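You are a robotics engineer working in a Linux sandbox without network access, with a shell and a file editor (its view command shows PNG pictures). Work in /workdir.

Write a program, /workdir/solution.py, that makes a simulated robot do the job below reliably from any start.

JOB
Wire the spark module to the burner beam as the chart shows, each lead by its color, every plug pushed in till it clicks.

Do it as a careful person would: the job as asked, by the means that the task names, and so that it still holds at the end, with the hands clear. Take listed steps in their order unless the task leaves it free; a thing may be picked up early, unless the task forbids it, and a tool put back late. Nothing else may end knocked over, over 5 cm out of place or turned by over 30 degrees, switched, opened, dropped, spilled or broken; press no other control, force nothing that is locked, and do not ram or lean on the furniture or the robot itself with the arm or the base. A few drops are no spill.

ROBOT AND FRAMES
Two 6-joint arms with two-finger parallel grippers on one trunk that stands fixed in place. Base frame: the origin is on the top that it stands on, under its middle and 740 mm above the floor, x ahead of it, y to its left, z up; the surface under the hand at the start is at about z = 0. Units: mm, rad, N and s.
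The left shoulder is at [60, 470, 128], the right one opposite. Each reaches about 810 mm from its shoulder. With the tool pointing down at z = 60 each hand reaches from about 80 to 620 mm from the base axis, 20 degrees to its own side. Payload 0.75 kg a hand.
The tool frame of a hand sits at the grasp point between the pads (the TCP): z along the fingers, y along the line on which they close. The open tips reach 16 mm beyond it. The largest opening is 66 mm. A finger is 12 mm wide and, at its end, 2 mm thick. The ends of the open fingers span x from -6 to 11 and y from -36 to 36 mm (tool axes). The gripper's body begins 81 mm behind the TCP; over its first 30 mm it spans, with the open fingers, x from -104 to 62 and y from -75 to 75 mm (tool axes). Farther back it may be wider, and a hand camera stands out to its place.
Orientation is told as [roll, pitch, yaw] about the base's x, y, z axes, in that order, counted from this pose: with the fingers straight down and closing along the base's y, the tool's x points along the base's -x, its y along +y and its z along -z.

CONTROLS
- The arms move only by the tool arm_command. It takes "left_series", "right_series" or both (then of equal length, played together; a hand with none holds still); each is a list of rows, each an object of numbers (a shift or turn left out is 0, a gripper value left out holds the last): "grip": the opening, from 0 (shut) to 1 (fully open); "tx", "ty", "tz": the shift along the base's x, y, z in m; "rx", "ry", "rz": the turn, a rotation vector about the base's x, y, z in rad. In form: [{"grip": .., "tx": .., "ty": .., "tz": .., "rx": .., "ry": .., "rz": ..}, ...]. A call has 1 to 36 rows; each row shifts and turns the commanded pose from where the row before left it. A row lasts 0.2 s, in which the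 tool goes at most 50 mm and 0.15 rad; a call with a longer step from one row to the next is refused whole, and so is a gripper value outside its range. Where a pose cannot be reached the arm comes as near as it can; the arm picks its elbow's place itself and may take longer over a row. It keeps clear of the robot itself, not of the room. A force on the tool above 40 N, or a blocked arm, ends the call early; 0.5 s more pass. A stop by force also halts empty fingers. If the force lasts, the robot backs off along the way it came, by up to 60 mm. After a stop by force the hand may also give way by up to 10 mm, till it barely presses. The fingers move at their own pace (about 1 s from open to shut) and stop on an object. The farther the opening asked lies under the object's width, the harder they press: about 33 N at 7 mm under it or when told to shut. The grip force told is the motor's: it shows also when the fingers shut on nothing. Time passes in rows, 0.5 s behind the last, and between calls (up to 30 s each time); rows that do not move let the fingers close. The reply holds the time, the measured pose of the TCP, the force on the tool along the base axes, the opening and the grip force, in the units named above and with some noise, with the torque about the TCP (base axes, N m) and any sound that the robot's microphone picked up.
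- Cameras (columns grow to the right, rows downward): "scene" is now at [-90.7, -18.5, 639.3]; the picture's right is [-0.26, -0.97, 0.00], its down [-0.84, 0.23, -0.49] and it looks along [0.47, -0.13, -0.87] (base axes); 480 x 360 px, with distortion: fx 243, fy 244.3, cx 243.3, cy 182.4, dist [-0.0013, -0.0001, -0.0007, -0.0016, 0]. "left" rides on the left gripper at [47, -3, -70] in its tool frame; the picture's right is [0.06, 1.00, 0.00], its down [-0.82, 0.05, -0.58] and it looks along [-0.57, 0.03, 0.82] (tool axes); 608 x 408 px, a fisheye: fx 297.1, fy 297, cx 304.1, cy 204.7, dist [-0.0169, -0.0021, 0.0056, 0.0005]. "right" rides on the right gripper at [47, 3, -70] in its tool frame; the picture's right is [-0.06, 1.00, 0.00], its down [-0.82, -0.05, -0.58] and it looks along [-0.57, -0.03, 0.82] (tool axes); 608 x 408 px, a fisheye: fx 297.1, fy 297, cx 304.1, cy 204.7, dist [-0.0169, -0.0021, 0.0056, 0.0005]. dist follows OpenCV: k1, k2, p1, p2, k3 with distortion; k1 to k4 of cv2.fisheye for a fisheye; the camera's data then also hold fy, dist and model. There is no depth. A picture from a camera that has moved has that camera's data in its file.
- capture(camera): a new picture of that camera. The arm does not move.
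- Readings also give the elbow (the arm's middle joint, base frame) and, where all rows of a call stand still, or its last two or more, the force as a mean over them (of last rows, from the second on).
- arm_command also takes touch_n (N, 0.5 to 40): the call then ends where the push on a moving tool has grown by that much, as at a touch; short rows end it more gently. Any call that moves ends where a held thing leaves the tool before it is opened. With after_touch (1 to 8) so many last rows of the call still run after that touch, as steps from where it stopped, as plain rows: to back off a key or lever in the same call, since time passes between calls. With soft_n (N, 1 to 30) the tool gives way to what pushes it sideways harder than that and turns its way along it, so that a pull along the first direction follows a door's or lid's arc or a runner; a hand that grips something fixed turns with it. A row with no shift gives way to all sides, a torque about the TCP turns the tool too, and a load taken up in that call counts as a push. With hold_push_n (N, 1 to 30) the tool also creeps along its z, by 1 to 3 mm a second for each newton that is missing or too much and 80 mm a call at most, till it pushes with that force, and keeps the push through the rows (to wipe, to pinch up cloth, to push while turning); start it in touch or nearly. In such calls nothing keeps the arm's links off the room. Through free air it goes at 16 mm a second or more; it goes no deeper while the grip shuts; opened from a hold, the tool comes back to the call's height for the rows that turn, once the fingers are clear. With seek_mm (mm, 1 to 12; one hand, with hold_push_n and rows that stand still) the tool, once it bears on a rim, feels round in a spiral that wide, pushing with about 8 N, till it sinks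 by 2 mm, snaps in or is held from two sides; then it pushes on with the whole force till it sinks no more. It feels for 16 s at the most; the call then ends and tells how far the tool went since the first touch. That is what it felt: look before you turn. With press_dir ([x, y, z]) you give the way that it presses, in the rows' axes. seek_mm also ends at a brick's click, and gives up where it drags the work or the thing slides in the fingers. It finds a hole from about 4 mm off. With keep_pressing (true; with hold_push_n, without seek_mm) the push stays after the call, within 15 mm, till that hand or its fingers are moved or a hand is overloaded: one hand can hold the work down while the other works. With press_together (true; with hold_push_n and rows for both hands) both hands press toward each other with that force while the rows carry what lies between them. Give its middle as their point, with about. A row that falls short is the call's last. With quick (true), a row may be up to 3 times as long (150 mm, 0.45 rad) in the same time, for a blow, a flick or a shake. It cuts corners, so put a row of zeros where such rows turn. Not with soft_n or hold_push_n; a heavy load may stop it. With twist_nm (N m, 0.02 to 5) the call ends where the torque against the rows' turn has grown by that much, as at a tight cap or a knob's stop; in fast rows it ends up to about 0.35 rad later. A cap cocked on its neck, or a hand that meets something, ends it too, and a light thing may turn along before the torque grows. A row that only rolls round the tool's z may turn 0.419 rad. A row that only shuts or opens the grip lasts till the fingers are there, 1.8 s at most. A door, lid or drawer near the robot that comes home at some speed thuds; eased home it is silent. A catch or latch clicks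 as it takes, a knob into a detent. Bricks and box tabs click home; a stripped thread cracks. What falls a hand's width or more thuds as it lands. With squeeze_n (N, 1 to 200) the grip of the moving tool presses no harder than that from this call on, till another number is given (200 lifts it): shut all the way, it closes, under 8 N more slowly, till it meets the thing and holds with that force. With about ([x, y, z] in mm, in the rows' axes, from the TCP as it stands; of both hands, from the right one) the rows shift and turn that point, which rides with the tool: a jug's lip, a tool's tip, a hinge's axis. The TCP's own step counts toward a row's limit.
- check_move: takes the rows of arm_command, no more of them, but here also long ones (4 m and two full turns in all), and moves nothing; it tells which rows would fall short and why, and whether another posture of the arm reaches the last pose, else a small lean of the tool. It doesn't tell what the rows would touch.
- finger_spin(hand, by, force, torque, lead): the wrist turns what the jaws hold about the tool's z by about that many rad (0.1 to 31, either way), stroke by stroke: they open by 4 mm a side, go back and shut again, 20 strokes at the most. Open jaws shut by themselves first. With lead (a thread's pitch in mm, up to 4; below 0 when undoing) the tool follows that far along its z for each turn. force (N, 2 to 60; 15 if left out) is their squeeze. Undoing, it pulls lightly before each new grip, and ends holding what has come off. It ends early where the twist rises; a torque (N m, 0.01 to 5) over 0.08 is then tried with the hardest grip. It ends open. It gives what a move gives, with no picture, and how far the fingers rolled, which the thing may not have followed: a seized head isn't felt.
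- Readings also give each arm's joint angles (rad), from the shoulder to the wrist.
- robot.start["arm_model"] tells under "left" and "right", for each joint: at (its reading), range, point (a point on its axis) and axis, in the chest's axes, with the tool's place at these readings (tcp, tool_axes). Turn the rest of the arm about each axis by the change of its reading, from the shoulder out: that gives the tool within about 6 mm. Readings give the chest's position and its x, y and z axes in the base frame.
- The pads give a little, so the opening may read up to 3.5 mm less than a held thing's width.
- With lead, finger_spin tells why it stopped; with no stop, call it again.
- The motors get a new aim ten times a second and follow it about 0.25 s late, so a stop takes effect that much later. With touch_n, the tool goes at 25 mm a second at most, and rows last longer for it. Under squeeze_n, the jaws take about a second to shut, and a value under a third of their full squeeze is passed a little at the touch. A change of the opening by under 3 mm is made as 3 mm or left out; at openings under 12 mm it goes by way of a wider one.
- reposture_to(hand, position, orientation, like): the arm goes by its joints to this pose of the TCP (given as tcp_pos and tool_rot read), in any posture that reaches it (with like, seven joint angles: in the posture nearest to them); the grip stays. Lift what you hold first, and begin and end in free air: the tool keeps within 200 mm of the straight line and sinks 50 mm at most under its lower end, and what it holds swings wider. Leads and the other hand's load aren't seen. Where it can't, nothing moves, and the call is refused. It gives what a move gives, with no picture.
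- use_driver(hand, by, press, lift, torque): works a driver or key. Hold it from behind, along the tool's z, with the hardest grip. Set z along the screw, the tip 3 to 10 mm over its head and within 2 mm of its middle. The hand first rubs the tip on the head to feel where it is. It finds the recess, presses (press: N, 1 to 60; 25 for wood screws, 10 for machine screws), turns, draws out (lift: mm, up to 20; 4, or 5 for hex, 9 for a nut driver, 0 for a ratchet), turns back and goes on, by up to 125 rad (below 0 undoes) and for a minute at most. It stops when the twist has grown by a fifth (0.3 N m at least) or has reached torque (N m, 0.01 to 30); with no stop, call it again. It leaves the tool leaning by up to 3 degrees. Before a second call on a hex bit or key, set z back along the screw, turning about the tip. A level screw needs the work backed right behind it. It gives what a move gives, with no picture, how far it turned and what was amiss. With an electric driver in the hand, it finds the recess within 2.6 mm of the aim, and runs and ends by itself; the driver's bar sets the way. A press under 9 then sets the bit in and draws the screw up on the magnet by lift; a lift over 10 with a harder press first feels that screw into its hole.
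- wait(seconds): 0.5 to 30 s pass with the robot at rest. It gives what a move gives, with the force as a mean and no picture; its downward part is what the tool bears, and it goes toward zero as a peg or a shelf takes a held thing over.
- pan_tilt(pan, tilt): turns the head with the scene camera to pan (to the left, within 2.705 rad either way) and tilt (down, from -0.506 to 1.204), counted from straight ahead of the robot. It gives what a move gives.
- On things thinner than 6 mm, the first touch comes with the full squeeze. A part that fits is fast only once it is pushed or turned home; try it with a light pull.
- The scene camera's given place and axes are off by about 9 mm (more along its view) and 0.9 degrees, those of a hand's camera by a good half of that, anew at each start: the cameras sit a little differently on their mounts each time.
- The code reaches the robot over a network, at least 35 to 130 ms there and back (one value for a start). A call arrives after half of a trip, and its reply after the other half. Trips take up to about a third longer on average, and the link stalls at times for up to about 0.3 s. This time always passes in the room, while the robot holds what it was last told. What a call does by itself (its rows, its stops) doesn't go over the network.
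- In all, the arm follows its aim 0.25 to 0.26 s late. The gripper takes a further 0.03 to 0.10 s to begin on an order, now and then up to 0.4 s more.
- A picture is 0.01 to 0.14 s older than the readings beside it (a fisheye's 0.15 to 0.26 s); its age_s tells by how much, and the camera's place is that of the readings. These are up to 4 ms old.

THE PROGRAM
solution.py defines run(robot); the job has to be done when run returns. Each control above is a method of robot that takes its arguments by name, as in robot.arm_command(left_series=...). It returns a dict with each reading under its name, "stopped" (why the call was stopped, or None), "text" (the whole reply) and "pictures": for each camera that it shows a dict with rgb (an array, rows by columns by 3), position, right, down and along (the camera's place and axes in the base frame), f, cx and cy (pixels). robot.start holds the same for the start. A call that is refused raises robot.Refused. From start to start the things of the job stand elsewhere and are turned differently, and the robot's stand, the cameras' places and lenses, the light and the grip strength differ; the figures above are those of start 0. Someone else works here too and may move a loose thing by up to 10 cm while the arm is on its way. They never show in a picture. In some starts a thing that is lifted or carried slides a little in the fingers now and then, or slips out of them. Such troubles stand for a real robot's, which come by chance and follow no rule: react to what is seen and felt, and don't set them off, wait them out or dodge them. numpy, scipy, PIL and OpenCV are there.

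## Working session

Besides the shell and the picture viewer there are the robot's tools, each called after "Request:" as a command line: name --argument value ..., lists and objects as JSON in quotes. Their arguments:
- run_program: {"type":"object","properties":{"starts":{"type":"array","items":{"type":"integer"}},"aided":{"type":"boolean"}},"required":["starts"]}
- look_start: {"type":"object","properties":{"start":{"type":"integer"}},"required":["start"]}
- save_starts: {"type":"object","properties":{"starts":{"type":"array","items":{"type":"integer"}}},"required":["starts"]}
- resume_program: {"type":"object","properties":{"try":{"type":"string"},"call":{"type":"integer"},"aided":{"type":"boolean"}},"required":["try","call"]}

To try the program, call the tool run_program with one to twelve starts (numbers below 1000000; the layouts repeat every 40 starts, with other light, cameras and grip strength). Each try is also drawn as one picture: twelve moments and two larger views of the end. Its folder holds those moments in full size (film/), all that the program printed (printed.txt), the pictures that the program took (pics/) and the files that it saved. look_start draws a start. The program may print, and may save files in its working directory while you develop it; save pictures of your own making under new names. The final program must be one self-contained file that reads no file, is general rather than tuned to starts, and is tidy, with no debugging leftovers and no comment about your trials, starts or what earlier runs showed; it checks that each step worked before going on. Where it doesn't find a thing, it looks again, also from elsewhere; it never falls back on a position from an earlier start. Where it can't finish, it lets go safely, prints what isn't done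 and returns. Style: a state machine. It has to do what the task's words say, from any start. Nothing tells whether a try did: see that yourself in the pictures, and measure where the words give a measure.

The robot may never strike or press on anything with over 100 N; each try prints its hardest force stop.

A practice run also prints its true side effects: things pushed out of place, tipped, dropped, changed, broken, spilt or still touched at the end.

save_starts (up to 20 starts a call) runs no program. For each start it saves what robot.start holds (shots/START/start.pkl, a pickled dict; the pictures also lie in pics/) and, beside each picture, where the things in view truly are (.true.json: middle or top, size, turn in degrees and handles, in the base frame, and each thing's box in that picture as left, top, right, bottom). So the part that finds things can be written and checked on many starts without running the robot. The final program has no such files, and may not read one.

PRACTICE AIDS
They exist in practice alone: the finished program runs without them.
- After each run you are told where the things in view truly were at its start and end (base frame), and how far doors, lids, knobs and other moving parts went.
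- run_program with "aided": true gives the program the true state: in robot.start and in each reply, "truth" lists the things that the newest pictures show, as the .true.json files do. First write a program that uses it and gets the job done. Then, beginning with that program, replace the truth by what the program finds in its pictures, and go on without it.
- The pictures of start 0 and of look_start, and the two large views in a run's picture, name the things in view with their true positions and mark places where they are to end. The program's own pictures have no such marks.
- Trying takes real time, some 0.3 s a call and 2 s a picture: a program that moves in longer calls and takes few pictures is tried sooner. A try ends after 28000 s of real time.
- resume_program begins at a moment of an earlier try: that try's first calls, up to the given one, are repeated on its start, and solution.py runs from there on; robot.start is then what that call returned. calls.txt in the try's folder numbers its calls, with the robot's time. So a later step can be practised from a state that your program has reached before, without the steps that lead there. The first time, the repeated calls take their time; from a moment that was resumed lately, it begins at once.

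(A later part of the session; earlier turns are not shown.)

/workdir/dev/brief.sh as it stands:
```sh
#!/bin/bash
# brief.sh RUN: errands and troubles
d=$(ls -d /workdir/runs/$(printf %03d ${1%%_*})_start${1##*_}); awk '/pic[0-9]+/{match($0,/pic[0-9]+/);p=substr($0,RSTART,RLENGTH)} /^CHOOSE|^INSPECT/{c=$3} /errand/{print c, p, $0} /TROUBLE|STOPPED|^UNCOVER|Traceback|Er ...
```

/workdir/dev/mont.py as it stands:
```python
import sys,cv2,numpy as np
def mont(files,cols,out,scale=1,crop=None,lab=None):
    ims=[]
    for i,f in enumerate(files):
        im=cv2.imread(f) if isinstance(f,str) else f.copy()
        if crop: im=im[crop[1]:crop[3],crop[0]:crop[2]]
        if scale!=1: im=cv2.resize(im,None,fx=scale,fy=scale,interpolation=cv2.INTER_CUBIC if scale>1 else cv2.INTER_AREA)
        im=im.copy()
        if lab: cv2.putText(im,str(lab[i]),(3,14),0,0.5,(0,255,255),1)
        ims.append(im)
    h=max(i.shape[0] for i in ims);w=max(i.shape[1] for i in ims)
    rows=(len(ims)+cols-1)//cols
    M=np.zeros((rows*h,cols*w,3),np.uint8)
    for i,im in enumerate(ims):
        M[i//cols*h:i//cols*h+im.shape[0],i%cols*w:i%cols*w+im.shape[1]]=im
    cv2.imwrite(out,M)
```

```bash
cd /workdir; cat src/p2_marks.py; cat dev/see.py dev/replay.py dev/g1.py; ls runs
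```

```text
# ---------------------------------------------------------------- sockets and their labels

Socket = namedtuple('Socket', 'part label place')
Mark = namedtuple('Mark', 'socket place drawing size sign')
Drawing = namedtuple('Drawing', 'text outer inner', defaults=('', 0.0, 0.0))


@lru_cache(None)
def lettering(text):
    """The text as a picture, ink 1 on 0, 100 pixels high."""
    parts = []
    for character in text:
        width, strokes = GLYPHS[character]
        canvas = np.zeros((100, width + 1), np.uint8)
        lines = [np.array([point.split(',') for point in stroke.split()], np.int32)
                 for stroke in strokes.split('|')]
        cv2.polylines(canvas, lines, False, 1, 18)
        parts += [canvas, np.zeros((100, 13), np.uint8)]
    return np.hstack(parts[:-1]).astype(np.float32)


def render(drawing, half_size, step, blur):
    """A text of height outer, or a ring from radius inner to outer, as a camera would show it."""
    across, down = (np.arange(-3 * round(half / step), 3 * round(half / step) + 1) * step / 3
                    for half in half_size)
    grid = np.stack(np.meshgrid(across, down), -1)
    if drawing.text:
        ink = np.pad(lettering(drawing.text), 1)
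        image = sample(ink, grid * 100 / drawing.outer + (np.array(ink.shape[::-1]) - 1) / 2)
    else:
        radius = np.linalg.norm(grid, axis=-1)
        image = ((radius >= drawing.inner) & (radius <= drawing.outer)).astype(np.float32)
    return ndimage.gaussian_filter(image, 3 * np.asarray(blur)[::-1] / step)[::3, ::3]


def correlate(image, known, template):
    """Normalised correlation over the known pixels; nil where too little of the template is known."""
    def slide(big, small):
        return cv2.matchTemplate(big.astype(np.float32), small.astype(np.float32), cv2.TM_CCORR)

    image, ones = (image - image.mean()) * known, np.ones_like(template)
    count = np.maximum(slide(known, ones), 1)
    image_sum, template_sum = slide(image, ones), slide(known, template)
    image_power = slide(image ** 2, ones) - image_sum ** 2 / count
    template_power = slide(known, template ** 2) - template_sum ** 2 / count
    score = slide(image, template) - image_sum * template_sum / count
    score /= np.sqrt(np.maximum(image_power, 9 * count) * np.maximum(template_power, 1e-3))
    return score * (template_power > 0.5 * template.var() * template.size)


def match(view, mark, reach):
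    """The score and the pixel place of a mark, looked for within reach mm of where it should be."""
    grain = view.grain(mark.place)
    slant = np.abs(unit(mark.place - view.eye))
    if slant[0] < 0.4 or not view.sees(view.project(mark.place + reach * STAR)).any():
        return 0.0, None
    step = 0.7 * grain
    blur = 0.8 * grain / np.sqrt(1 - slant[1:] ** 2)
    template = render(mark.drawing, mark.size, step, blur)
    margin = int(reach / step) + 2
    pixels = view.upright(mark.place, *((np.array(template.shape[::-1]) // 2 + margin) * step), step)
    scores = correlate(mark.sign * sample(view.grey, pixels), view.sees(pixels), template)
    row, column = np.unravel_index(scores.argmax(), scores.shape)
    if not (0 < row < 2 * margin and 0 < column < 2 * margin):
        return 0.0, None
    around = scores[row - 1:row + 2, column - 1:column + 2]
    if around.min() <= 0:
        return 0.0, None
    shift = (column - margin + peak_offset(*around[1])) * LEFT + (row - margin + peak_offset(*around[:, 1])) * UP
    return around[1, 1], view.project(mark.place - step * shift)


def socket_marks(socket):
    place = np.array(socket.place)
    on_module = socket.part == 'module'
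    height = (15.7 if on_module else 22.4) * (0.555 if len(socket.label) > 1 else 1)
    width = lettering(socket.label).shape[1] * height / 100
    text = Drawing(socket.label, height), (width / 2 + 2.5, height / 2 + 2.5)
    hole = Drawing(outer=HOLE_RADIUS), (4.5, 4.5), -1
    if on_module:
        return [Mark(socket, place + [0, 0.15, 21.0], *text, -1), Mark(socket, place, *hole)]
    return [Mark(socket, place + [0, 0.3, 27.5 if len(socket.label) > 1 else 28.2], *text, 1),
            Mark(socket, place + [0, 0, 0.5], Drawing(outer=RING_RADIUS, inner=HOLE_RADIUS), (14.5, 14.5), 1),
            Mark(socket, place + [0, 0, 0.5], *hole)]


STAR = np.array([0 * UP, LEFT, -LEFT, UP, -UP])
SOCKETS = ([Socket('module', label, (0.0, y, SOCKET_HEIGHT)) for label, y in MODULE_SOCKETS.items()]
           + [Socket('beam', label, (MODULE_DEPTH, y, SOCKET_HEIGHT)) for label, y in BEAM_SOCKETS.items()])
MARKS = [mark for socket in SOCKETS for mark in socket_marks(socket)]
HOLES = {socket: socket_marks(socket)[-1] for socket in SOCKETS}


def find_button(view):
    """Where the scene camera sees the module's orange button, or None."""
    red, green, blue = np.moveaxis(view.rgb, 2, 0)
    orange = (red > 1.55 * green) & (red < 3.2 * green) & (green > 1.5 * blue) & (red > 110)
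    count, _, stats, middles = cv2.connectedComponentsWithStats(orange.astype(np.uint8))
    best = (0.0, None)
    for area, middle in zip(stats[1:, cv2.CC_STAT_AREA], middles[1:]):
        place = view.on_level(middle, BUTTON[2])
        area = area * view.grain(place) ** 2
        if 120 < area < 900 and area > best[0] and 250 < place[0] < 750 and abs(place[1]) < 350:
            best = (area, place)
    return best[1]


# ---------------------------------------------------------------- where hand and camera truly are

def finger_edges(width):
    """Points on the fingers' outline and the outline's direction there, in the tool frame."""
    corners = np.array([[14.5, 12.2, -15], [7.3, 1.6, 16.3], [7.3, 0, 16.3], [-2.7, 0, 16.4], [-10.6, 0, -30]])
    shares = np.linspace(0.1, 0.93, 10), [0.5], np.linspace(0.15, 0.85, 8), np.linspace(0.05, 0.8, 10)
    points, directions = [], []
    for sign in (-1, 1):
        own = (corners + LEFT * width / 2) * [1, sign, 1]
        for start, end, parts in zip(own, own[1:], shares):
            points += [start + part * (end - start) for part in parts]
            directions += [-sign * unit(end - start)] * len(parts)
    return np.array(points), np.array(directions)


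def outward(view, points, directions, pose=None):
    """Pixel places of outline points, and the normals to the left of the outline's direction."""
    pixels = view.project(points, pose)
    along = unit(view.project(points + 0.1 * directions, pose) - pixels)
    return pixels, along[:, ::-1] * [1, -1]


def fit_mount(side, views, widths):
    """The camera's pose on the hand, from the fingers' edges, and the share of edges that fit."""
    sign = SIDES[side]
    axes = np.array([[0.06 * sign, -0.8167, -0.574], [0.9982, 0.049 * sign, 0.0343 * sign], [0, -0.575, 0.818]])
    nominal = frame([47, -3 * sign, -70], Rotation.from_matrix(axes).as_matrix())

    def mount(state):
        return frame(nominal[:3, 3] + state[:3], turn(state[3:]) @ nominal[:3, :3])

    outlines = [finger_edges(width) for width in widths]
    darkness = [-cv2.GaussianBlur(view.grey, (0, 0), 0.7) for view in views]
    shifts = np.mgrid[-18:18.1:1.5, -10:10.1:1, -21:21.1:3].reshape(3, -1).T
    votes = 0
    for view, outline, dark in zip(views, outlines, darkness):
        normals = outward(view, *outline, nominal)[1]
        pixels = view.project(outline[0] - shifts[:, None], nominal)
        votes += np.clip(sample(dark, pixels - 2.5 * normals) - sample(dark, pixels + 2.5 * normals), -10, 40).sum(1)
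    state = np.r_[shifts[votes.argmax()], 0, 0, 0]
    points = np.vstack([outline[0] for outline in outlines])
    for reach in (4, 3, 2, 2):
        found = []
        for view, outline, dark in zip(views, outlines, darkness):
            pixels, normals = outward(view, *outline, mount(state))
            found.append((*find_edges(dark, pixels, normals, reach), normals))
        edges, falls, normals = map(np.concatenate, zip(*found))
        weights = np.clip((falls - 10) / 25, 0, 1) / 0.4

        def errors(state):
            return ((views[0].project(points, mount(state)) - edges) * normals).sum(1) * weights

        state = estimate(np.zeros(6), np.diag([5, 4, 6, 0.01, 0.01, 0.01]) ** 2, errors, state)[0]
    return mount(state), np.mean((np.abs(errors(state)) < 2.5) & (weights > 1))


def cover_up(view, outline):
    """Mark what lies within a closed outline of points as hidden in the view."""
    outline = np.asarray(outline, float)
    dense = np.concatenate(np.linspace(outline, np.roll(outline, -1, 0), 8, axis=1))
    cv2.fillPoly(view.open, [np.round(view.project(dense)).astype(np.int32)], 0)


def hide_fingers(view, gap):
    tool = view.pose @ inv(view.mount)
    shape = np.array([[-25, -1, -78], [-11, -0.8, -30], [-3.5, -0.8, 17], [8.3, -0.8, 17], [8.3, 2, 17],
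                      [15.8, 12, -15], [18, 24, -36], [24, 40, -42], [26, 110, -50], [-25, 110, -78]])
    rows, columns = np.indices(view.open.shape)
    view.open[np.hypot(columns - view.centre[0], rows - view.centre[1]) > 0.495 * view.open.shape[1]] = 0
    for sign in (-1, 1):
        cover_up(view, carry(tool, (shape + LEFT * gap / 2) * [1, sign, 1]))


def in_finger(points, opening, margin):
    """Which points, given in the tool frame, lie within margin of a finger."""
    x, out, up = points[..., 0], np.abs(points[..., 1]) - opening / 2, 16.3 - points[..., 2]
    return ((up > -margin) & (x > -2.7 - 0.17 * up - margin) & (x < 7.3 + 0.23 * up + margin)
            & (out > -0.3 * margin) & (out < 1.6 + 0.34 * up + margin))


class Locator:
    """Turns an arm's joint readings into the tool's true pose in the work frame.

    Its state holds the joints' offsets, the work frame's place and turn, a lasting
    error of the tool's pose, and a local one that fades as the arm moves on.
    """

    LOCAL = np.array([1.0, 1.0, 1.2, 0.004, 0.004, 0.004])

    def __init__(self, chain, work_place):
        self.chain = chain
        self.state = np.r_[np.zeros(6), work_place[:2], np.zeros(14)]
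        self.cover = np.diag(np.r_[0.025, 0.012, 0.015, 0.06, 0.03, 0.04, 15, 15, 2, 0.08,
                                   2.5, 2.5, 2.5, 0.01, 0.018, 0.01, self.LOCAL]) ** 2
        self.mount = None

    def parts(self, state=None):
        state = self.state if state is None else state
        error = state[10:16] + state[16:]
        return state[:6], frame(state[6:9], turn(UP * state[9])), frame(error[:3], turn(error[3:]))

    def tool(self, angles, state=None):
        offsets, work, local = self.parts(state)
        return inv(work) @ self.chain.pose(angles + offsets) @ local

    def solve(self, goal, angles):
        offsets, work, local = self.parts()
        angles, miss = self.chain.solve(work @ goal @ inv(local), angles + offsets)
        return angles - offsets, miss

    def travel(self, length):
        keep = np.r_[np.ones(16), np.full(6, np.exp(-(length + 2) / 200))]
        self.state = self.state * keep
        self.cover = self.cover * np.outer(keep, keep) + np.diag((1 - keep ** 2) * np.r_[np.zeros(16), self.LOCAL] ** 2)

    def doubt(self, angles, state, cover, points):
        """How far, in mm, points may lie from where the camera expects them."""
        def seen(state):
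            return carry(inv(self.tool(angles, state) @ self.mount), points)

        middle = seen(state)
        return np.sqrt(sum(((seen(state + 1e-2 * column) - middle) ** 2).sum(1)
                           for column in np.linalg.cholesky(cover).T)) * 1e2

    def adjust(self, view, angles, found, guess):
        places = np.array([MARKS[index].place for index in found])
        pixels = np.array(list(found.values()))
        noise = np.hypot(0.3, 0.12 / view.grain(places))[:, None]

        def errors(state):
            return ((view.project(places, self.tool(angles, state) @ self.mount) - pixels) / noise).ravel()

        state, cover = estimate(self.state, self.cover, errors, guess)
        view.pose = self.tool(angles, state) @ self.mount
        fits = np.abs(errors(state)).reshape(-1, 2).max(1) < 4
        return state, cover, [index for index, fit in zip(found, fits) if fit]

    def grow(self, view, angles, wanted, found):
        """From the marks found so far, find more of the wanted ones, the surest first."""
        state, cover, waiting = self.state, self.cover, [index for index in wanted if index not in found]
        doubts = None
        while waiting:
            if doubts is None:
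                if found:
                    state, cover, _ = self.adjust(view, angles, found, state)
                doubts = self.doubt(angles, state, cover, [mark.place for mark in MARKS])
            index = min(waiting, key=lambda index: doubts[index] + 5 * (not MARKS[index].drawing.text))
            waiting.remove(index)
            score, pixel = match(view, MARKS[index], min(2 + 3 * doubts[index], 16))
            if score > 0.75:
                found[index], doubts = pixel, None
        return found

    def register(self, view, angles, filled):
        """Correct the state and the view's pose by the sockets in view; returns those that were used."""
        expected = view.pose
        wanted = [index for index, mark in enumerate(MARKS)
                  if (mark.drawing.text or mark.socket not in filled) and view.grain(mark.place) < 1.4]
        doubts = self.doubt(angles, self.state, self.cover, [mark.place for mark in MARKS])
        lost = doubts.min() > 8
        seeds = [{}]
        if lost:
            matches = [(*match(view, MARKS[index], 45), index) for index in wanted if MARKS[index].drawing.text]
            seeds = [{index: pixel} for score, pixel, index in sorted(matches, key=lambda hit: -hit[0])[:4]
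                     if score > 0.6]
        found = {}
        for seed in seeds:
            view.pose = expected
            found = max(found, self.grow(view, angles, wanted, seed), key=len)
        if found:
            state = self.adjust(view, angles, found, self.state)[0]
            matches = {index: match(view, MARKS[index], 2.5) for index in wanted}
            found = {index: pixel for index, (score, pixel) in matches.items() if score > 0.8}
        if found:
            state, cover, used = self.adjust(view, angles, found, state)
            if len(used) >= max(5 if lost else 1, 0.6 * len(found)):
                self.state, self.cover = state, cover
                return {index: found[index] for index in used}
        view.pose = expected
        return {}
"""see.py RUN pics(comma or a-b) [cols] [scale] [crop]: the pictures of a run with the fits drawn in"""
from lib import *
import sys,pickle,glob
from mont import mont
np.set_printoptions(precision=1,suppress=True,linewidth=200)
def folder(run):
    a=str(run).split('_');return sorted(glob.glob(f'/workdir/runs/{int(a[0]):03d}_'+(f'start{a[1]}' if len(a)>1 else '*')))[0]
def load(run):
    r=folder(run);L={d['pic']:d for d in pickle.load(open(r+'/log.pkl','rb'))}
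    files=sorted((f for f in glob.glob(r+'/pics/*.png') if '/000_' not in f),key=lambda f:int(f.split('/')[-1].split('_')[0]))
    for k,d in L.items(): d['file']=files[k-1] if k<=len(files) else None
    return L
def view(d):
    v=View(dict(d['raw'],rgb=cv2.imread(d['file'])[...,::-1]));v.pose,v.mount,v.opening,v.marks=d['pose'],d['mount'],d['opening'],d['marks']
    hide_fingers(v,v.opening+3.2*(d['held'] is not None));v.seated=[home(Socket(*s)) for s in d['seated']];return v
def draw(d,sc=1,fits=None,v=None):
    v=v or view(d);im=cv2.resize(v.rgb[...,::-1].astype(np.uint8),None,fx=sc,fy=sc,interpolation=cv2.INTER_CUBIC)
    def P(p): return tuple(np.round((np.asarray(p)+.5)*sc-.5).astype(int))
    for p in v.marks.values(): cv2.circle(im,P(p),2,(0,255,0),-1)
    for c,e,r,a in (d['fits'] if fits is None else fits):
        T=r if r is not None else e;px,_,sh=plug_contour(v,T)
        for p,s in zip(px,sh): cv2.circle(im,P(p),1,((255,255,0) if r is not None else (255,0,255)) if s else (90,90,90),-1)
    return im
if __name__=='__main__':
    L=load(sys.argv[1]);ks=[]
    for p in sys.argv[2].split(','): ks+=list(range(int(p.split('-')[0]),int(p.split('-')[-1])+1))
    ks=[k for k in ks if k in L]
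    cols=int(sys.argv[3]) if len(sys.argv)>3 else 3;sc=float(sys.argv[4]) if len(sys.argv)>4 else 0.85
    crop=[int(int(x)*sc) for x in sys.argv[5].split(',')] if len(sys.argv)>5 else None
    mont([draw(L[k],sc) for k in ks],cols,'/workdir/v/a.png',crop=crop,lab=[f"{k} {L[k]['state']}" for k in ks])
"""replay.py RUN a-b: redo the logged fits with the present library"""
from see import *
L=load(sys.argv[1]);ks=[]
for p in sys.argv[2].split(','): ks+=list(range(int(p.split('-')[0]),int(p.split('-')[-1])+1))
def ps(T): return 'NONE' if T is None else f"{T[:3,3]} y{np.degrees(yaw_of(T)):.1f} r{np.degrees(np.arcsin(T[2,0])):.1f}"
ims=[]
for k in ks:
    if k not in L: continue
    d=L[k];v=view(d);F=[];show=len(sys.argv)>3
    tr=' '.join(f"T{t['centre']} y{t['yaw']+90:.0f} r{t['tilt']-90:.0f}" for t in (d['truth'] or []) if t['name']==f"{d['colour']} plug")
    for c,e,r,a in d['fits']:
        if e is None: continue
        n=refit_plug(v,c,e,*a);F.append((c,e,n,a))
        if show or (n is None) or (r is None) or distance(n,r)>0.7 or np.abs(n[:3,0]-r[:3,0]).max()>.04: print(k,d['state'],c,'old',ps(r),'new',ps(n),tr);show=True
    if d['state'] in('locate',) or any(e is None for c,e,r,a in d['fits']) and d['colour']:
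        f=find_plugs(v,d['colour']);old=[(a,r) for c,e,r,a in d['fits'] if e is None];F+=[(d['colour'],None,T,q) for q,T in f]
        if show or len(f)!=len(old) or any(abs(q-o[0])>.15 for (q,T),o in zip(f,old)): print(k,d['state'],'old',[f'{q:.2f} '+ps(T) for q,T in old],'new',[f'{q:.2f} '+ps(T) for q,T in f],tr);show=True
    if show: ims.append((k,draw(d,0.87,F,v)[:226]))
if ims: mont([i for k,i in ims[:18]],3,'../v/a.png',lab=[k for k,i in ims])
from see import *
run=sys.argv[1];colour=sys.argv[2];L=load(run);last=None
for k,d in L.items():
    t=[(x['centre'],x['yaw'],x['tilt']) for x in d['truth'] or [] if x['name']==colour+' plug' and abs(x['centre'][1]-float(sys.argv[3]))<6 and x['centre'][2]>28]
    if t and t!=last: print(k,d['state'],d['colour'],t);last=t
002_start1
004_start0
005_start0
006_start0
007_start0
008_start0
009_start0
010_start0
011_start0
012_start0
013_start0
013_start1
013_start2
014_start1
014_start2
014_start3
014_start4
```

```bash
cd /workdir/dev; ./brief.sh 14_4; echo; ./brief.sh 14_1; python see.py 14_4 48-65 3 0.85
```

```text
#39 pic18 errand left 0.5 False [-91.9 59.4 3.9] y13.3 r-0.0 -> ('beam', '1') [ 19.2 245. 32. ] y0.0 roll 0.00
 pic24 HEARD snap
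#65 pic26 errand right 0.5 False [-82.2 -23.9 3.6] y-37.1 r-0.0 -> ('module', 'B') [-12.8 34. 32. ] y0.0 roll 0.00
 pic32 HEARD snap
#89 pic34 errand right 0.3 False [-120.3 -158.9 5.3] y32.3 r-0.0 -> ('beam', '4') [ 19.2 -255. 32. ] y0.0 roll 0.00
 pic40 HEARD snap
#113 pic42 errand right 0.3 False [-160.2 -91.6 3.6] y45.1 r-0.0 -> ('module', 'C') [-12.8 0. 32. ] y0.0 roll 0.00
 pic48 HEARD snap
#138 pic65 errand right 0.5 False [-105.3 82.5 5.3] y21.0 -> ('module', 'D') [-12.8 -34. 32. ] y0.0 roll 0.00
 pic72 TROUBLE the fingers do not get down round the blue plug
#190 pic86 errand right 0.5 False [-108. 78.1 7. ] y18.7 -> ('module', 'D') [-12.8 -34. 32. ] y0.0 roll 0.00
 pic93 TROUBLE the fingers do not get down round the blue plug
 pic107 UNCOVER blue #276 sim 505 real 617
 pic108 TROUBLE the blue plug is not to be made out
#280 pic122 errand right 0.5 False [-105.3 82.2 6.2] y20.9 -> ('beam', '3') [ 19.2 -185. 32. ] y0.0 roll 0.00
 pic129 TROUBLE the fingers do not get down round the blue plug
 pic129 HEARD thud
#330 pic130 errand right 0.5 False [-102.3 87.8 5.4] y1.7 r-0.0 -> ('module', 'D') [-12.8 -34. 32. ] y0.0 roll 0.00
 pic137 TROUBLE the fingers do not get down round the blue plug
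#350 pic138 errand right 0.5 False [-102.2 84.1 6.2] y2.5 r-0.0 -> ('module', 'D') [-12.8 -34. 32. ] y0.0 roll 0.00
 pic144 STOPPED stopped in row 2 (right hand): the force on the tool passed its limit at 40 N (the readings are f
 pic144 TROUBLE the right arm was stopped: stopped in row 2 (right hand): the force on the tool passed its limit at 
 pic145 UNCOVER blue #369 sim 655 real 797
#377 pic147 errand right 0.5 False [-119.4 64.4 7.5] y12.3 r-0.0 -> ('module', 'D') [-12.8 -34. 32. ] y0.0 roll 0.00
 pic156 HEARD snap
#407 pic159 errand right 0.5 False [-118.8 -238.3 4.4] y-110.8 r-0.0 -> None [-190. 29.2 6.5] y0.0 roll 0.00
#426 pic165 errand left 0.5 False [-190.6 21. 14.6] y-15.5 -> ('beam', '2') [ 19.2 165. 32. ] y0.0 roll 0.00
 pic174 TROUBLE the yellow plug has shifted too far in the fingers
#454 pic177 errand left 0.5 False [-127.9 161.4 7.1] y18.0 -> ('beam', '2') [ 19.2 165. 32. ] y0.0 roll 0.00
 pic183 HEARD snap
#487 pic185 errand right 0.5 False [-104.8 -145.4 2.5] y-68.0 r-0.0 -> ('module', 'A') [-12.8 68. 32. ] y0.0 roll 0.25
 pic188 STOPPED stopped in row 14 (right hand): the force on the tool passed its limit at 40 N (the readings are 
 pic188 TROUBLE the right arm was stopped: stopped in row 14 (right hand): the force on the tool passed its limit at
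#503 pic189 errand left 0.7 False [-183.8 -92.2 7. ] y-113.8 r-0.0 -> ('module', 'A') [-12.8 68. 32. ] y0.0 roll 0.00
 pic196 HEARD snap
#531 pic199 errand left 0.5 False [-117.2 244.9 3.7] y33.0 r-0.0 -> None [-210. 68.8 6.5] y0.0 roll 0.00
#546 pic203 errand right 0.5 False [-207. 71.2 4.6] y-32.7 r-0.0 -> ('beam', 'GND') [ 19.2 -120. 32. ] y0.0 roll 0.00
 pic212 HEARD snap
#577 pic214 errand right 0.6 False [-164.6 183.7 2.3] y99.2 -> ('module', 'GND') [-12.8 -68. 32. ] y0.0 roll 0.00
 pic220 HEARD snap
#603 pic225 errand right 0.5 False [-54.7 3.6 5.3] y-39.8 r-0.0 -> ('beam', '3') [ 19.2 -185. 32. ] y0.0 roll 0.00
 pic226 UNCOVER blue #615 sim 1093 real 1376
 pic228 UNCOVER blue #625 sim 1114 real 1398
#633 pic230 errand right 0.5 False [-198.9 -11. 2.2] y-77.2 r-0.0 -> ('beam', '3') [ 19.2 -185. 32. ] y0.0 roll 0.00
 pic236 HEARD snap

#37 pic17 errand left 0.5 False [-105.8 53.8 6.2] y-10.5 r-0.0 -> ('beam', '1') [ 19.2 245. 32. ] y0.0 roll 0.00
 pic23 HEARD snap
#62 pic25 errand right 0.5 False [-118.2 -19.9 5.6] y-66.7 r-0.0 -> ('module', 'B') [-12.8 34. 32. ] y0.0 roll 0.00
 pic32 HEARD snap
#90 pic34 errand right 0.5 False [ -79.6 -101.4 6.3] y6.3 r-0.0 -> ('module', 'C') [-12.8 0. 32. ] y0.0 roll 0.00
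 pic40 HEARD snap
#114 pic42 errand right 0.3 False [ -69.3 -182. 3.3] y-4.4 r-0.0 -> ('beam', '4') [ 19.2 -255. 32. ] y0.0 roll 0.00
 pic48 HEARD snap
#139 pic50 errand right 0.5 False [-96.5 125.7 6.5] y2.0 r-0.0 -> ('beam', '3') [ 19.2 -185. 32. ] y0.0 roll 0.00
 pic56 HEARD snap
 pic58 UNCOVER blue #169 sim 294 real 375
#178 pic60 errand right 0.5 False [-107.9 145.1 6.1] y69.2 -> ('module', 'D') [-12.8 -34. 32. ] y0.0 roll 0.00
 pic66 HEARD snap
#204 pic68 errand right 0.5 False [ -66.1 -146.9 8.7] y5.8 r-0.0 -> ('beam', '2') [ 19.2 165. 32. ] y0.0 roll 0.25
 pic77 HEARD snap
#235 pic79 errand right 0.5 False [ -88.1 -200.5 9.6] y-85.7 r-0.0 -> ('module', 'A') [-12.8 68. 32. ] y0.0 roll 0.00
 pic85 HEARD snap
 pic93 UNCOVER green #277 sim 477 real 617
 pic94 TROUBLE the fingers have missed the green cable
 pic97 UNCOVER green #292 sim 508 real 643
 pic100 UNCOVER green #305 sim 534 real 672
#314 pic102 errand right 0.3 False [-100.9 -141.8 8.9] y20.8 r-0.0 -> ('beam', 'GND') [ 19.2 -120. 32. ] y0.0 roll 0.00
 pic108 HEARD snap
#338 pic110 errand right 0.5 False [-44.6 122.9 9. ] y46.8 r-0.0 -> ('module', 'GND') [-12.8 -68. 32. ] y0.0 roll 0.00
 pic116 HEARD snap
```

View /workdir/v/a.png

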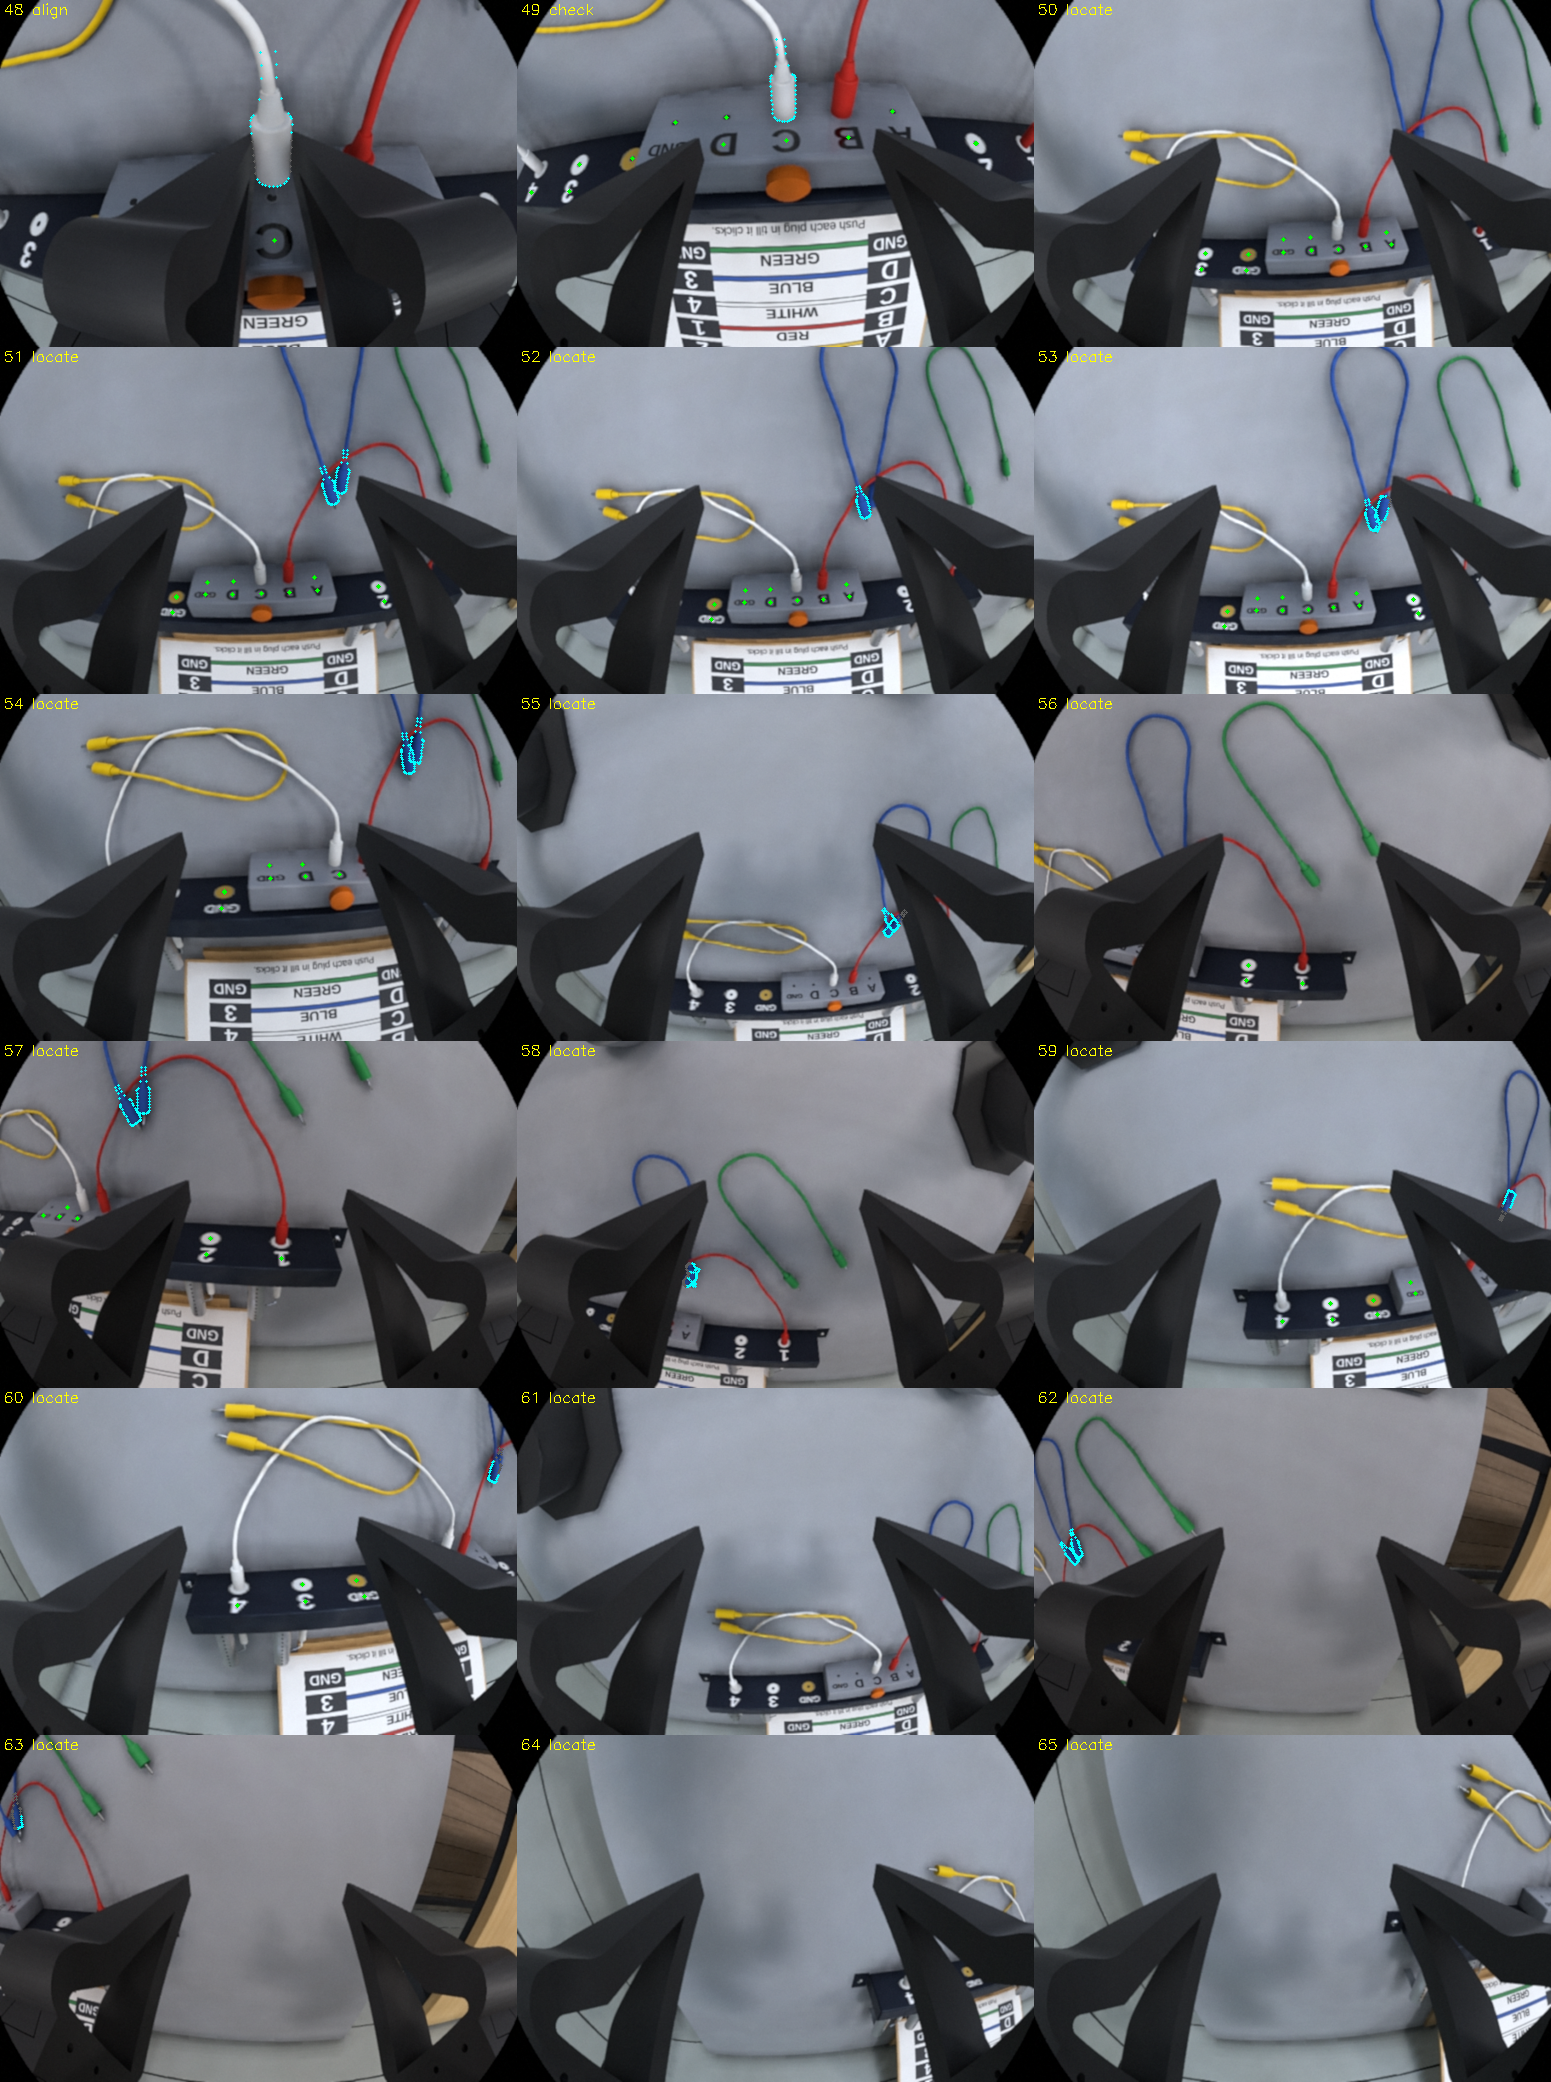

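```bash
cd /workdir/dev; python see.py 14_4 66-69,127-130,143-147,160-174 5 0.8 130,20,480,330; grep -n "pic16[5-9]\|pic17[0-7]" -A3 ../runs/014_start4/trace.txt | cut -c1-220 | head -90
```

```text
714:   #428 pic165 r marks 11 jump [ 0.1 -0.   0.1] cpu 1.3
715-     found yellow ['1.20 [-165.9 -235.3    5. ] y-102.7 r-11.2', '0.84 [-190.6   21.    14.6] y-15.5 r-1.9'] T[300.0, -25.0, 9.0] y-1 r-13 T[321.0, -286.0, 7.0] y72 r0
716-PLAN yellow #428 sim 754 real 908
717-   errand left 0.5 False [-190.6   21.    14.6] y-15.5 r0.0 -> ('beam', '2') [ 19.2 165.   32. ] y0.0 r0.0 roll 0.00
--
721:   #431 pic166 l marks 5 jump [ 0.   0.4 -0.5] cpu 0.9
722-     found yellow ['1.20 [-167.  -233.7    5.8] y-101.6 r-4.2', '1.15 [-186.3   25.2    4.4] y-8.4 r-9.3', '0.66 [-195.9   25.4   13.4] y-1.6 r-2.6', '0.58 [-202.9   24.4   26.6] y163.7 r18.5'] T[300.0, -25.0, 9.0] y
723-   #432 l mv [-193.6   26.3   34.8] err [ 1.5  0.2 -1.1] rot [-0.3 -0.1 -0. ] F [-6.6 14.  -0.1] w 27.0  st 0.00
724:   #433 pic167 l marks 2 jump [-0.  -0.2 -0. ] cpu 0.4
725-     refit yellow [-187.6   25.4    6. ] y-8.4 r-11.4 d [-1.5  0.   1.3] T[300.0, -25.0, 9.0] y-1 r-13 T[321.0, -286.0, 7.0] y72 r0
726-   #434 l mv [-194.4   26.4   19.6] err [-1.1 -1.4  1.6] rot [-0.3 -0.3  0.1] F [-3.8  7.8  1.7] w 27.0  st 0.00
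727:   #435 pic168 l marks 3 jump [0.3 0.1 0. ] cpu 0.5
728-     refit yellow [-187.6   25.1    6.5] y-8.4 r-11.3 d [-0.1 -0.3  0.6] T[300.0, -25.0, 9.0] y-1 r-13 T[321.0, -286.0, 7.0] y72 r0
729-GRASP yellow #435 sim 768 real 920
730-   #436 grip 0 -> 13.0 sq 30.5
--
733:   #438 pic169 l marks 4 jump [ 0.5 -0.   0. ] cpu 0.7
734-     refit yellow [-37.3 167.7  39. ] y1.0 r4.6 d [-4.   0.2  1. ] T[454.0, 118.0, 39.0] y0 r0 T[383.0, -191.0, 8.0] y85 r-9
735-     pin [-43.1   3.1   9.1] held [ 0.3  0.2 13.5] vs first [ 3.   0.2 -2.8] [-0.7 -4.7 -1.1]
736-   #439 l mv [-13.5 164.9  44.5] err [-0.9  0.6 -0.7] rot [-0.1 -0.2  0.1] F [-10.8  10.2  -0.9] w 13.0  st 0.00
737:   #440 pic170 l marks 3 jump [ 0.4 -0.5  0. ] cpu 0.9
738-     refit yellow [ -9.7 165.2  31.9] y0.4 r-0.8 d [-1.   0.   0.5] T[482.0, 116.0, 31.0] y1 r-5 T[388.0, -187.0, 8.0] y85 r-8
739-     pin [-15.4   0.3  -0.5] held [ 1.   0.2 12.6] vs first [ 3.7  0.2 -3.7] [-0.8 -3.7 -1.3]
740-   #441 l mv [ -2.7 164.9  43.8] err [-0.3  0.2 -0.9] rot [-0.2  0.  -0.3] F [-9.6  9.   0.5] w 13.0  st 0.00
741:   #442 pic171 l marks 3 jump [ 0.2 -0.1  0. ] cpu 0.8
742-     refit yellow [  2.  164.8  31.3] y-1.4 r2.4 d [-0.6 -0.2  0.7] T[493.0, 116.0, 30.0] y0 r-4 T[393.0, -185.0, 8.0] y87 r-10
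743-     pin [-3.8 -0.8  0.4] held [ 0.6  0.  12.6] vs first [ 3.3  0.  -3.6] [-0.2 -6.2 -0.2]
744-PUSH yellow #442 sim 784 real 945
--
747:   #445 pic172 l marks 4 jump [-0.  -0.4  0.1] cpu 0.9
748-     refit yellow [  3.1 162.8  32.6] y-0.4 r-8.2 d [-1.9 -0.4  0.5] T[496.0, 114.0, 31.0] y4 r-7 T[393.0, -185.0, 8.0] y87 r-10
749-     pin [-2.9 -2.4 -3.2] held [ 1.8 -0.2 12.3] vs first [ 4.5 -0.2 -3.9] [0.1 1.9 0.6]
750-   #446 l mv [ -8.9 163.1  44.7] err [-0.6 -0.2 -5.8] rot [0.5 0.5 0.2] F [ 12.5 -12.2  -2. ] w 13.0  st 0.00
751:   #447 pic173 l marks 3 jump [0.1 0.1 0.2] cpu 1.1
752-     refit yellow [ -6.1 163.4  27.3] y1.8 r-4.3 d [-1.5  0.5  1.1] T[486.0, 114.0, 26.0] y4 r-8 T[393.0, -185.0, 8.0] y87 r-9
753-     pin [-11.9  -0.7  -6.7] held [ 1.3  0.3 12.2] vs first [ 4.   0.3 -4.1] [-0.9 -2.6 -1.1]
754-ALIGN yellow #447 sim 790 real 958
--
756:   #449 pic174 l marks 3 jump [ 0.4  0.  -0.2] cpu 0.8
757-     refit yellow [ -0.6 163.9  30.2] y-2.1 r-5.9 d [-1.3 -0.4  0.5] T[492.0, 115.0, 29.0] y0 r-4 T[393.0, -185.0, 8.0] y87 r-9
758-     pin [-6.5 -2.  -4.5] held [ 2.2 -0.2 11.1] vs first [ 5.  -0.2 -5.1] [0.1 3.  0.8]
759-  TROUBLE the yellow plug has shifted too far in the fingers
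--
770:   #457 pic175 r marks 10 jump [-0.3 -0.1 -0.2] cpu 1.2
771-     found yellow ['1.18 [-127.9  161.4    7.1] y18.0 r-8.0'] T[361.0, 110.0, 9.0] y33 r-12 T[382.0, -198.0, 7.0] y106 r0
772-   #458 r mv [-196.3 -235.3  180. ] err [ 3.3 -4.5  4.7] rot [ 0.4 -0.4  0.2] F [7.8 6.  2.6] w 65.9  st 0.00
773:   #459 pic176 r marks 7 jump [ 0.2  0.2 -0.1] cpu 0.9
774-     found yellow ['0.59 [-127.7  152.1    5.8] y30.8 r-2.3', '0.46 [-127.3  168.     6.5] y16.6 r6.1'] T[361.0, 110.0, 9.0] y33 r-12 T[382.0, -198.0, 7.0] y106 r0
775-   #460 r mv [-178.6 -339.5  227.9] err [-0.2  3.9  0.8] rot [-0.1 -0.1  0.1] F [ 1.4  0.3 -6. ] w 65.9  st 0.00
776-   #461 l mv [-160.3  163.9  180. ] err [-3.7 -2.3 -5.8] rot [-0.1  0.  -0. ] F [-8.9 12.1 -4.8] w 65.9  st 0.00
777:   #462 pic177 l marks 6 jump [-0.3 -0.2 -0.2] cpu 1.0
778-     found yellow ['1.12 [-128.4  159.6    7.1] y21.0 r-7.3', '1.10 [-105.2 -147.6    5.5] y-73.8 r-6.8', '0.53 [-131.2  151.3   16.9] y141.7 r4.7', '0.51 [-156.7  143.8    9.5] y-154.3 r-18.0'] T[361.0, 110.0, 9.0] 
779-PLAN yellow #462 sim 819 real 993
780-   errand left 0.5 False [-127.9  161.4    7.1] y18.0 r0.0 -> ('beam', '2') [ 19.2 165.   32. ] y0.0 r0.0 roll 0.00
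```

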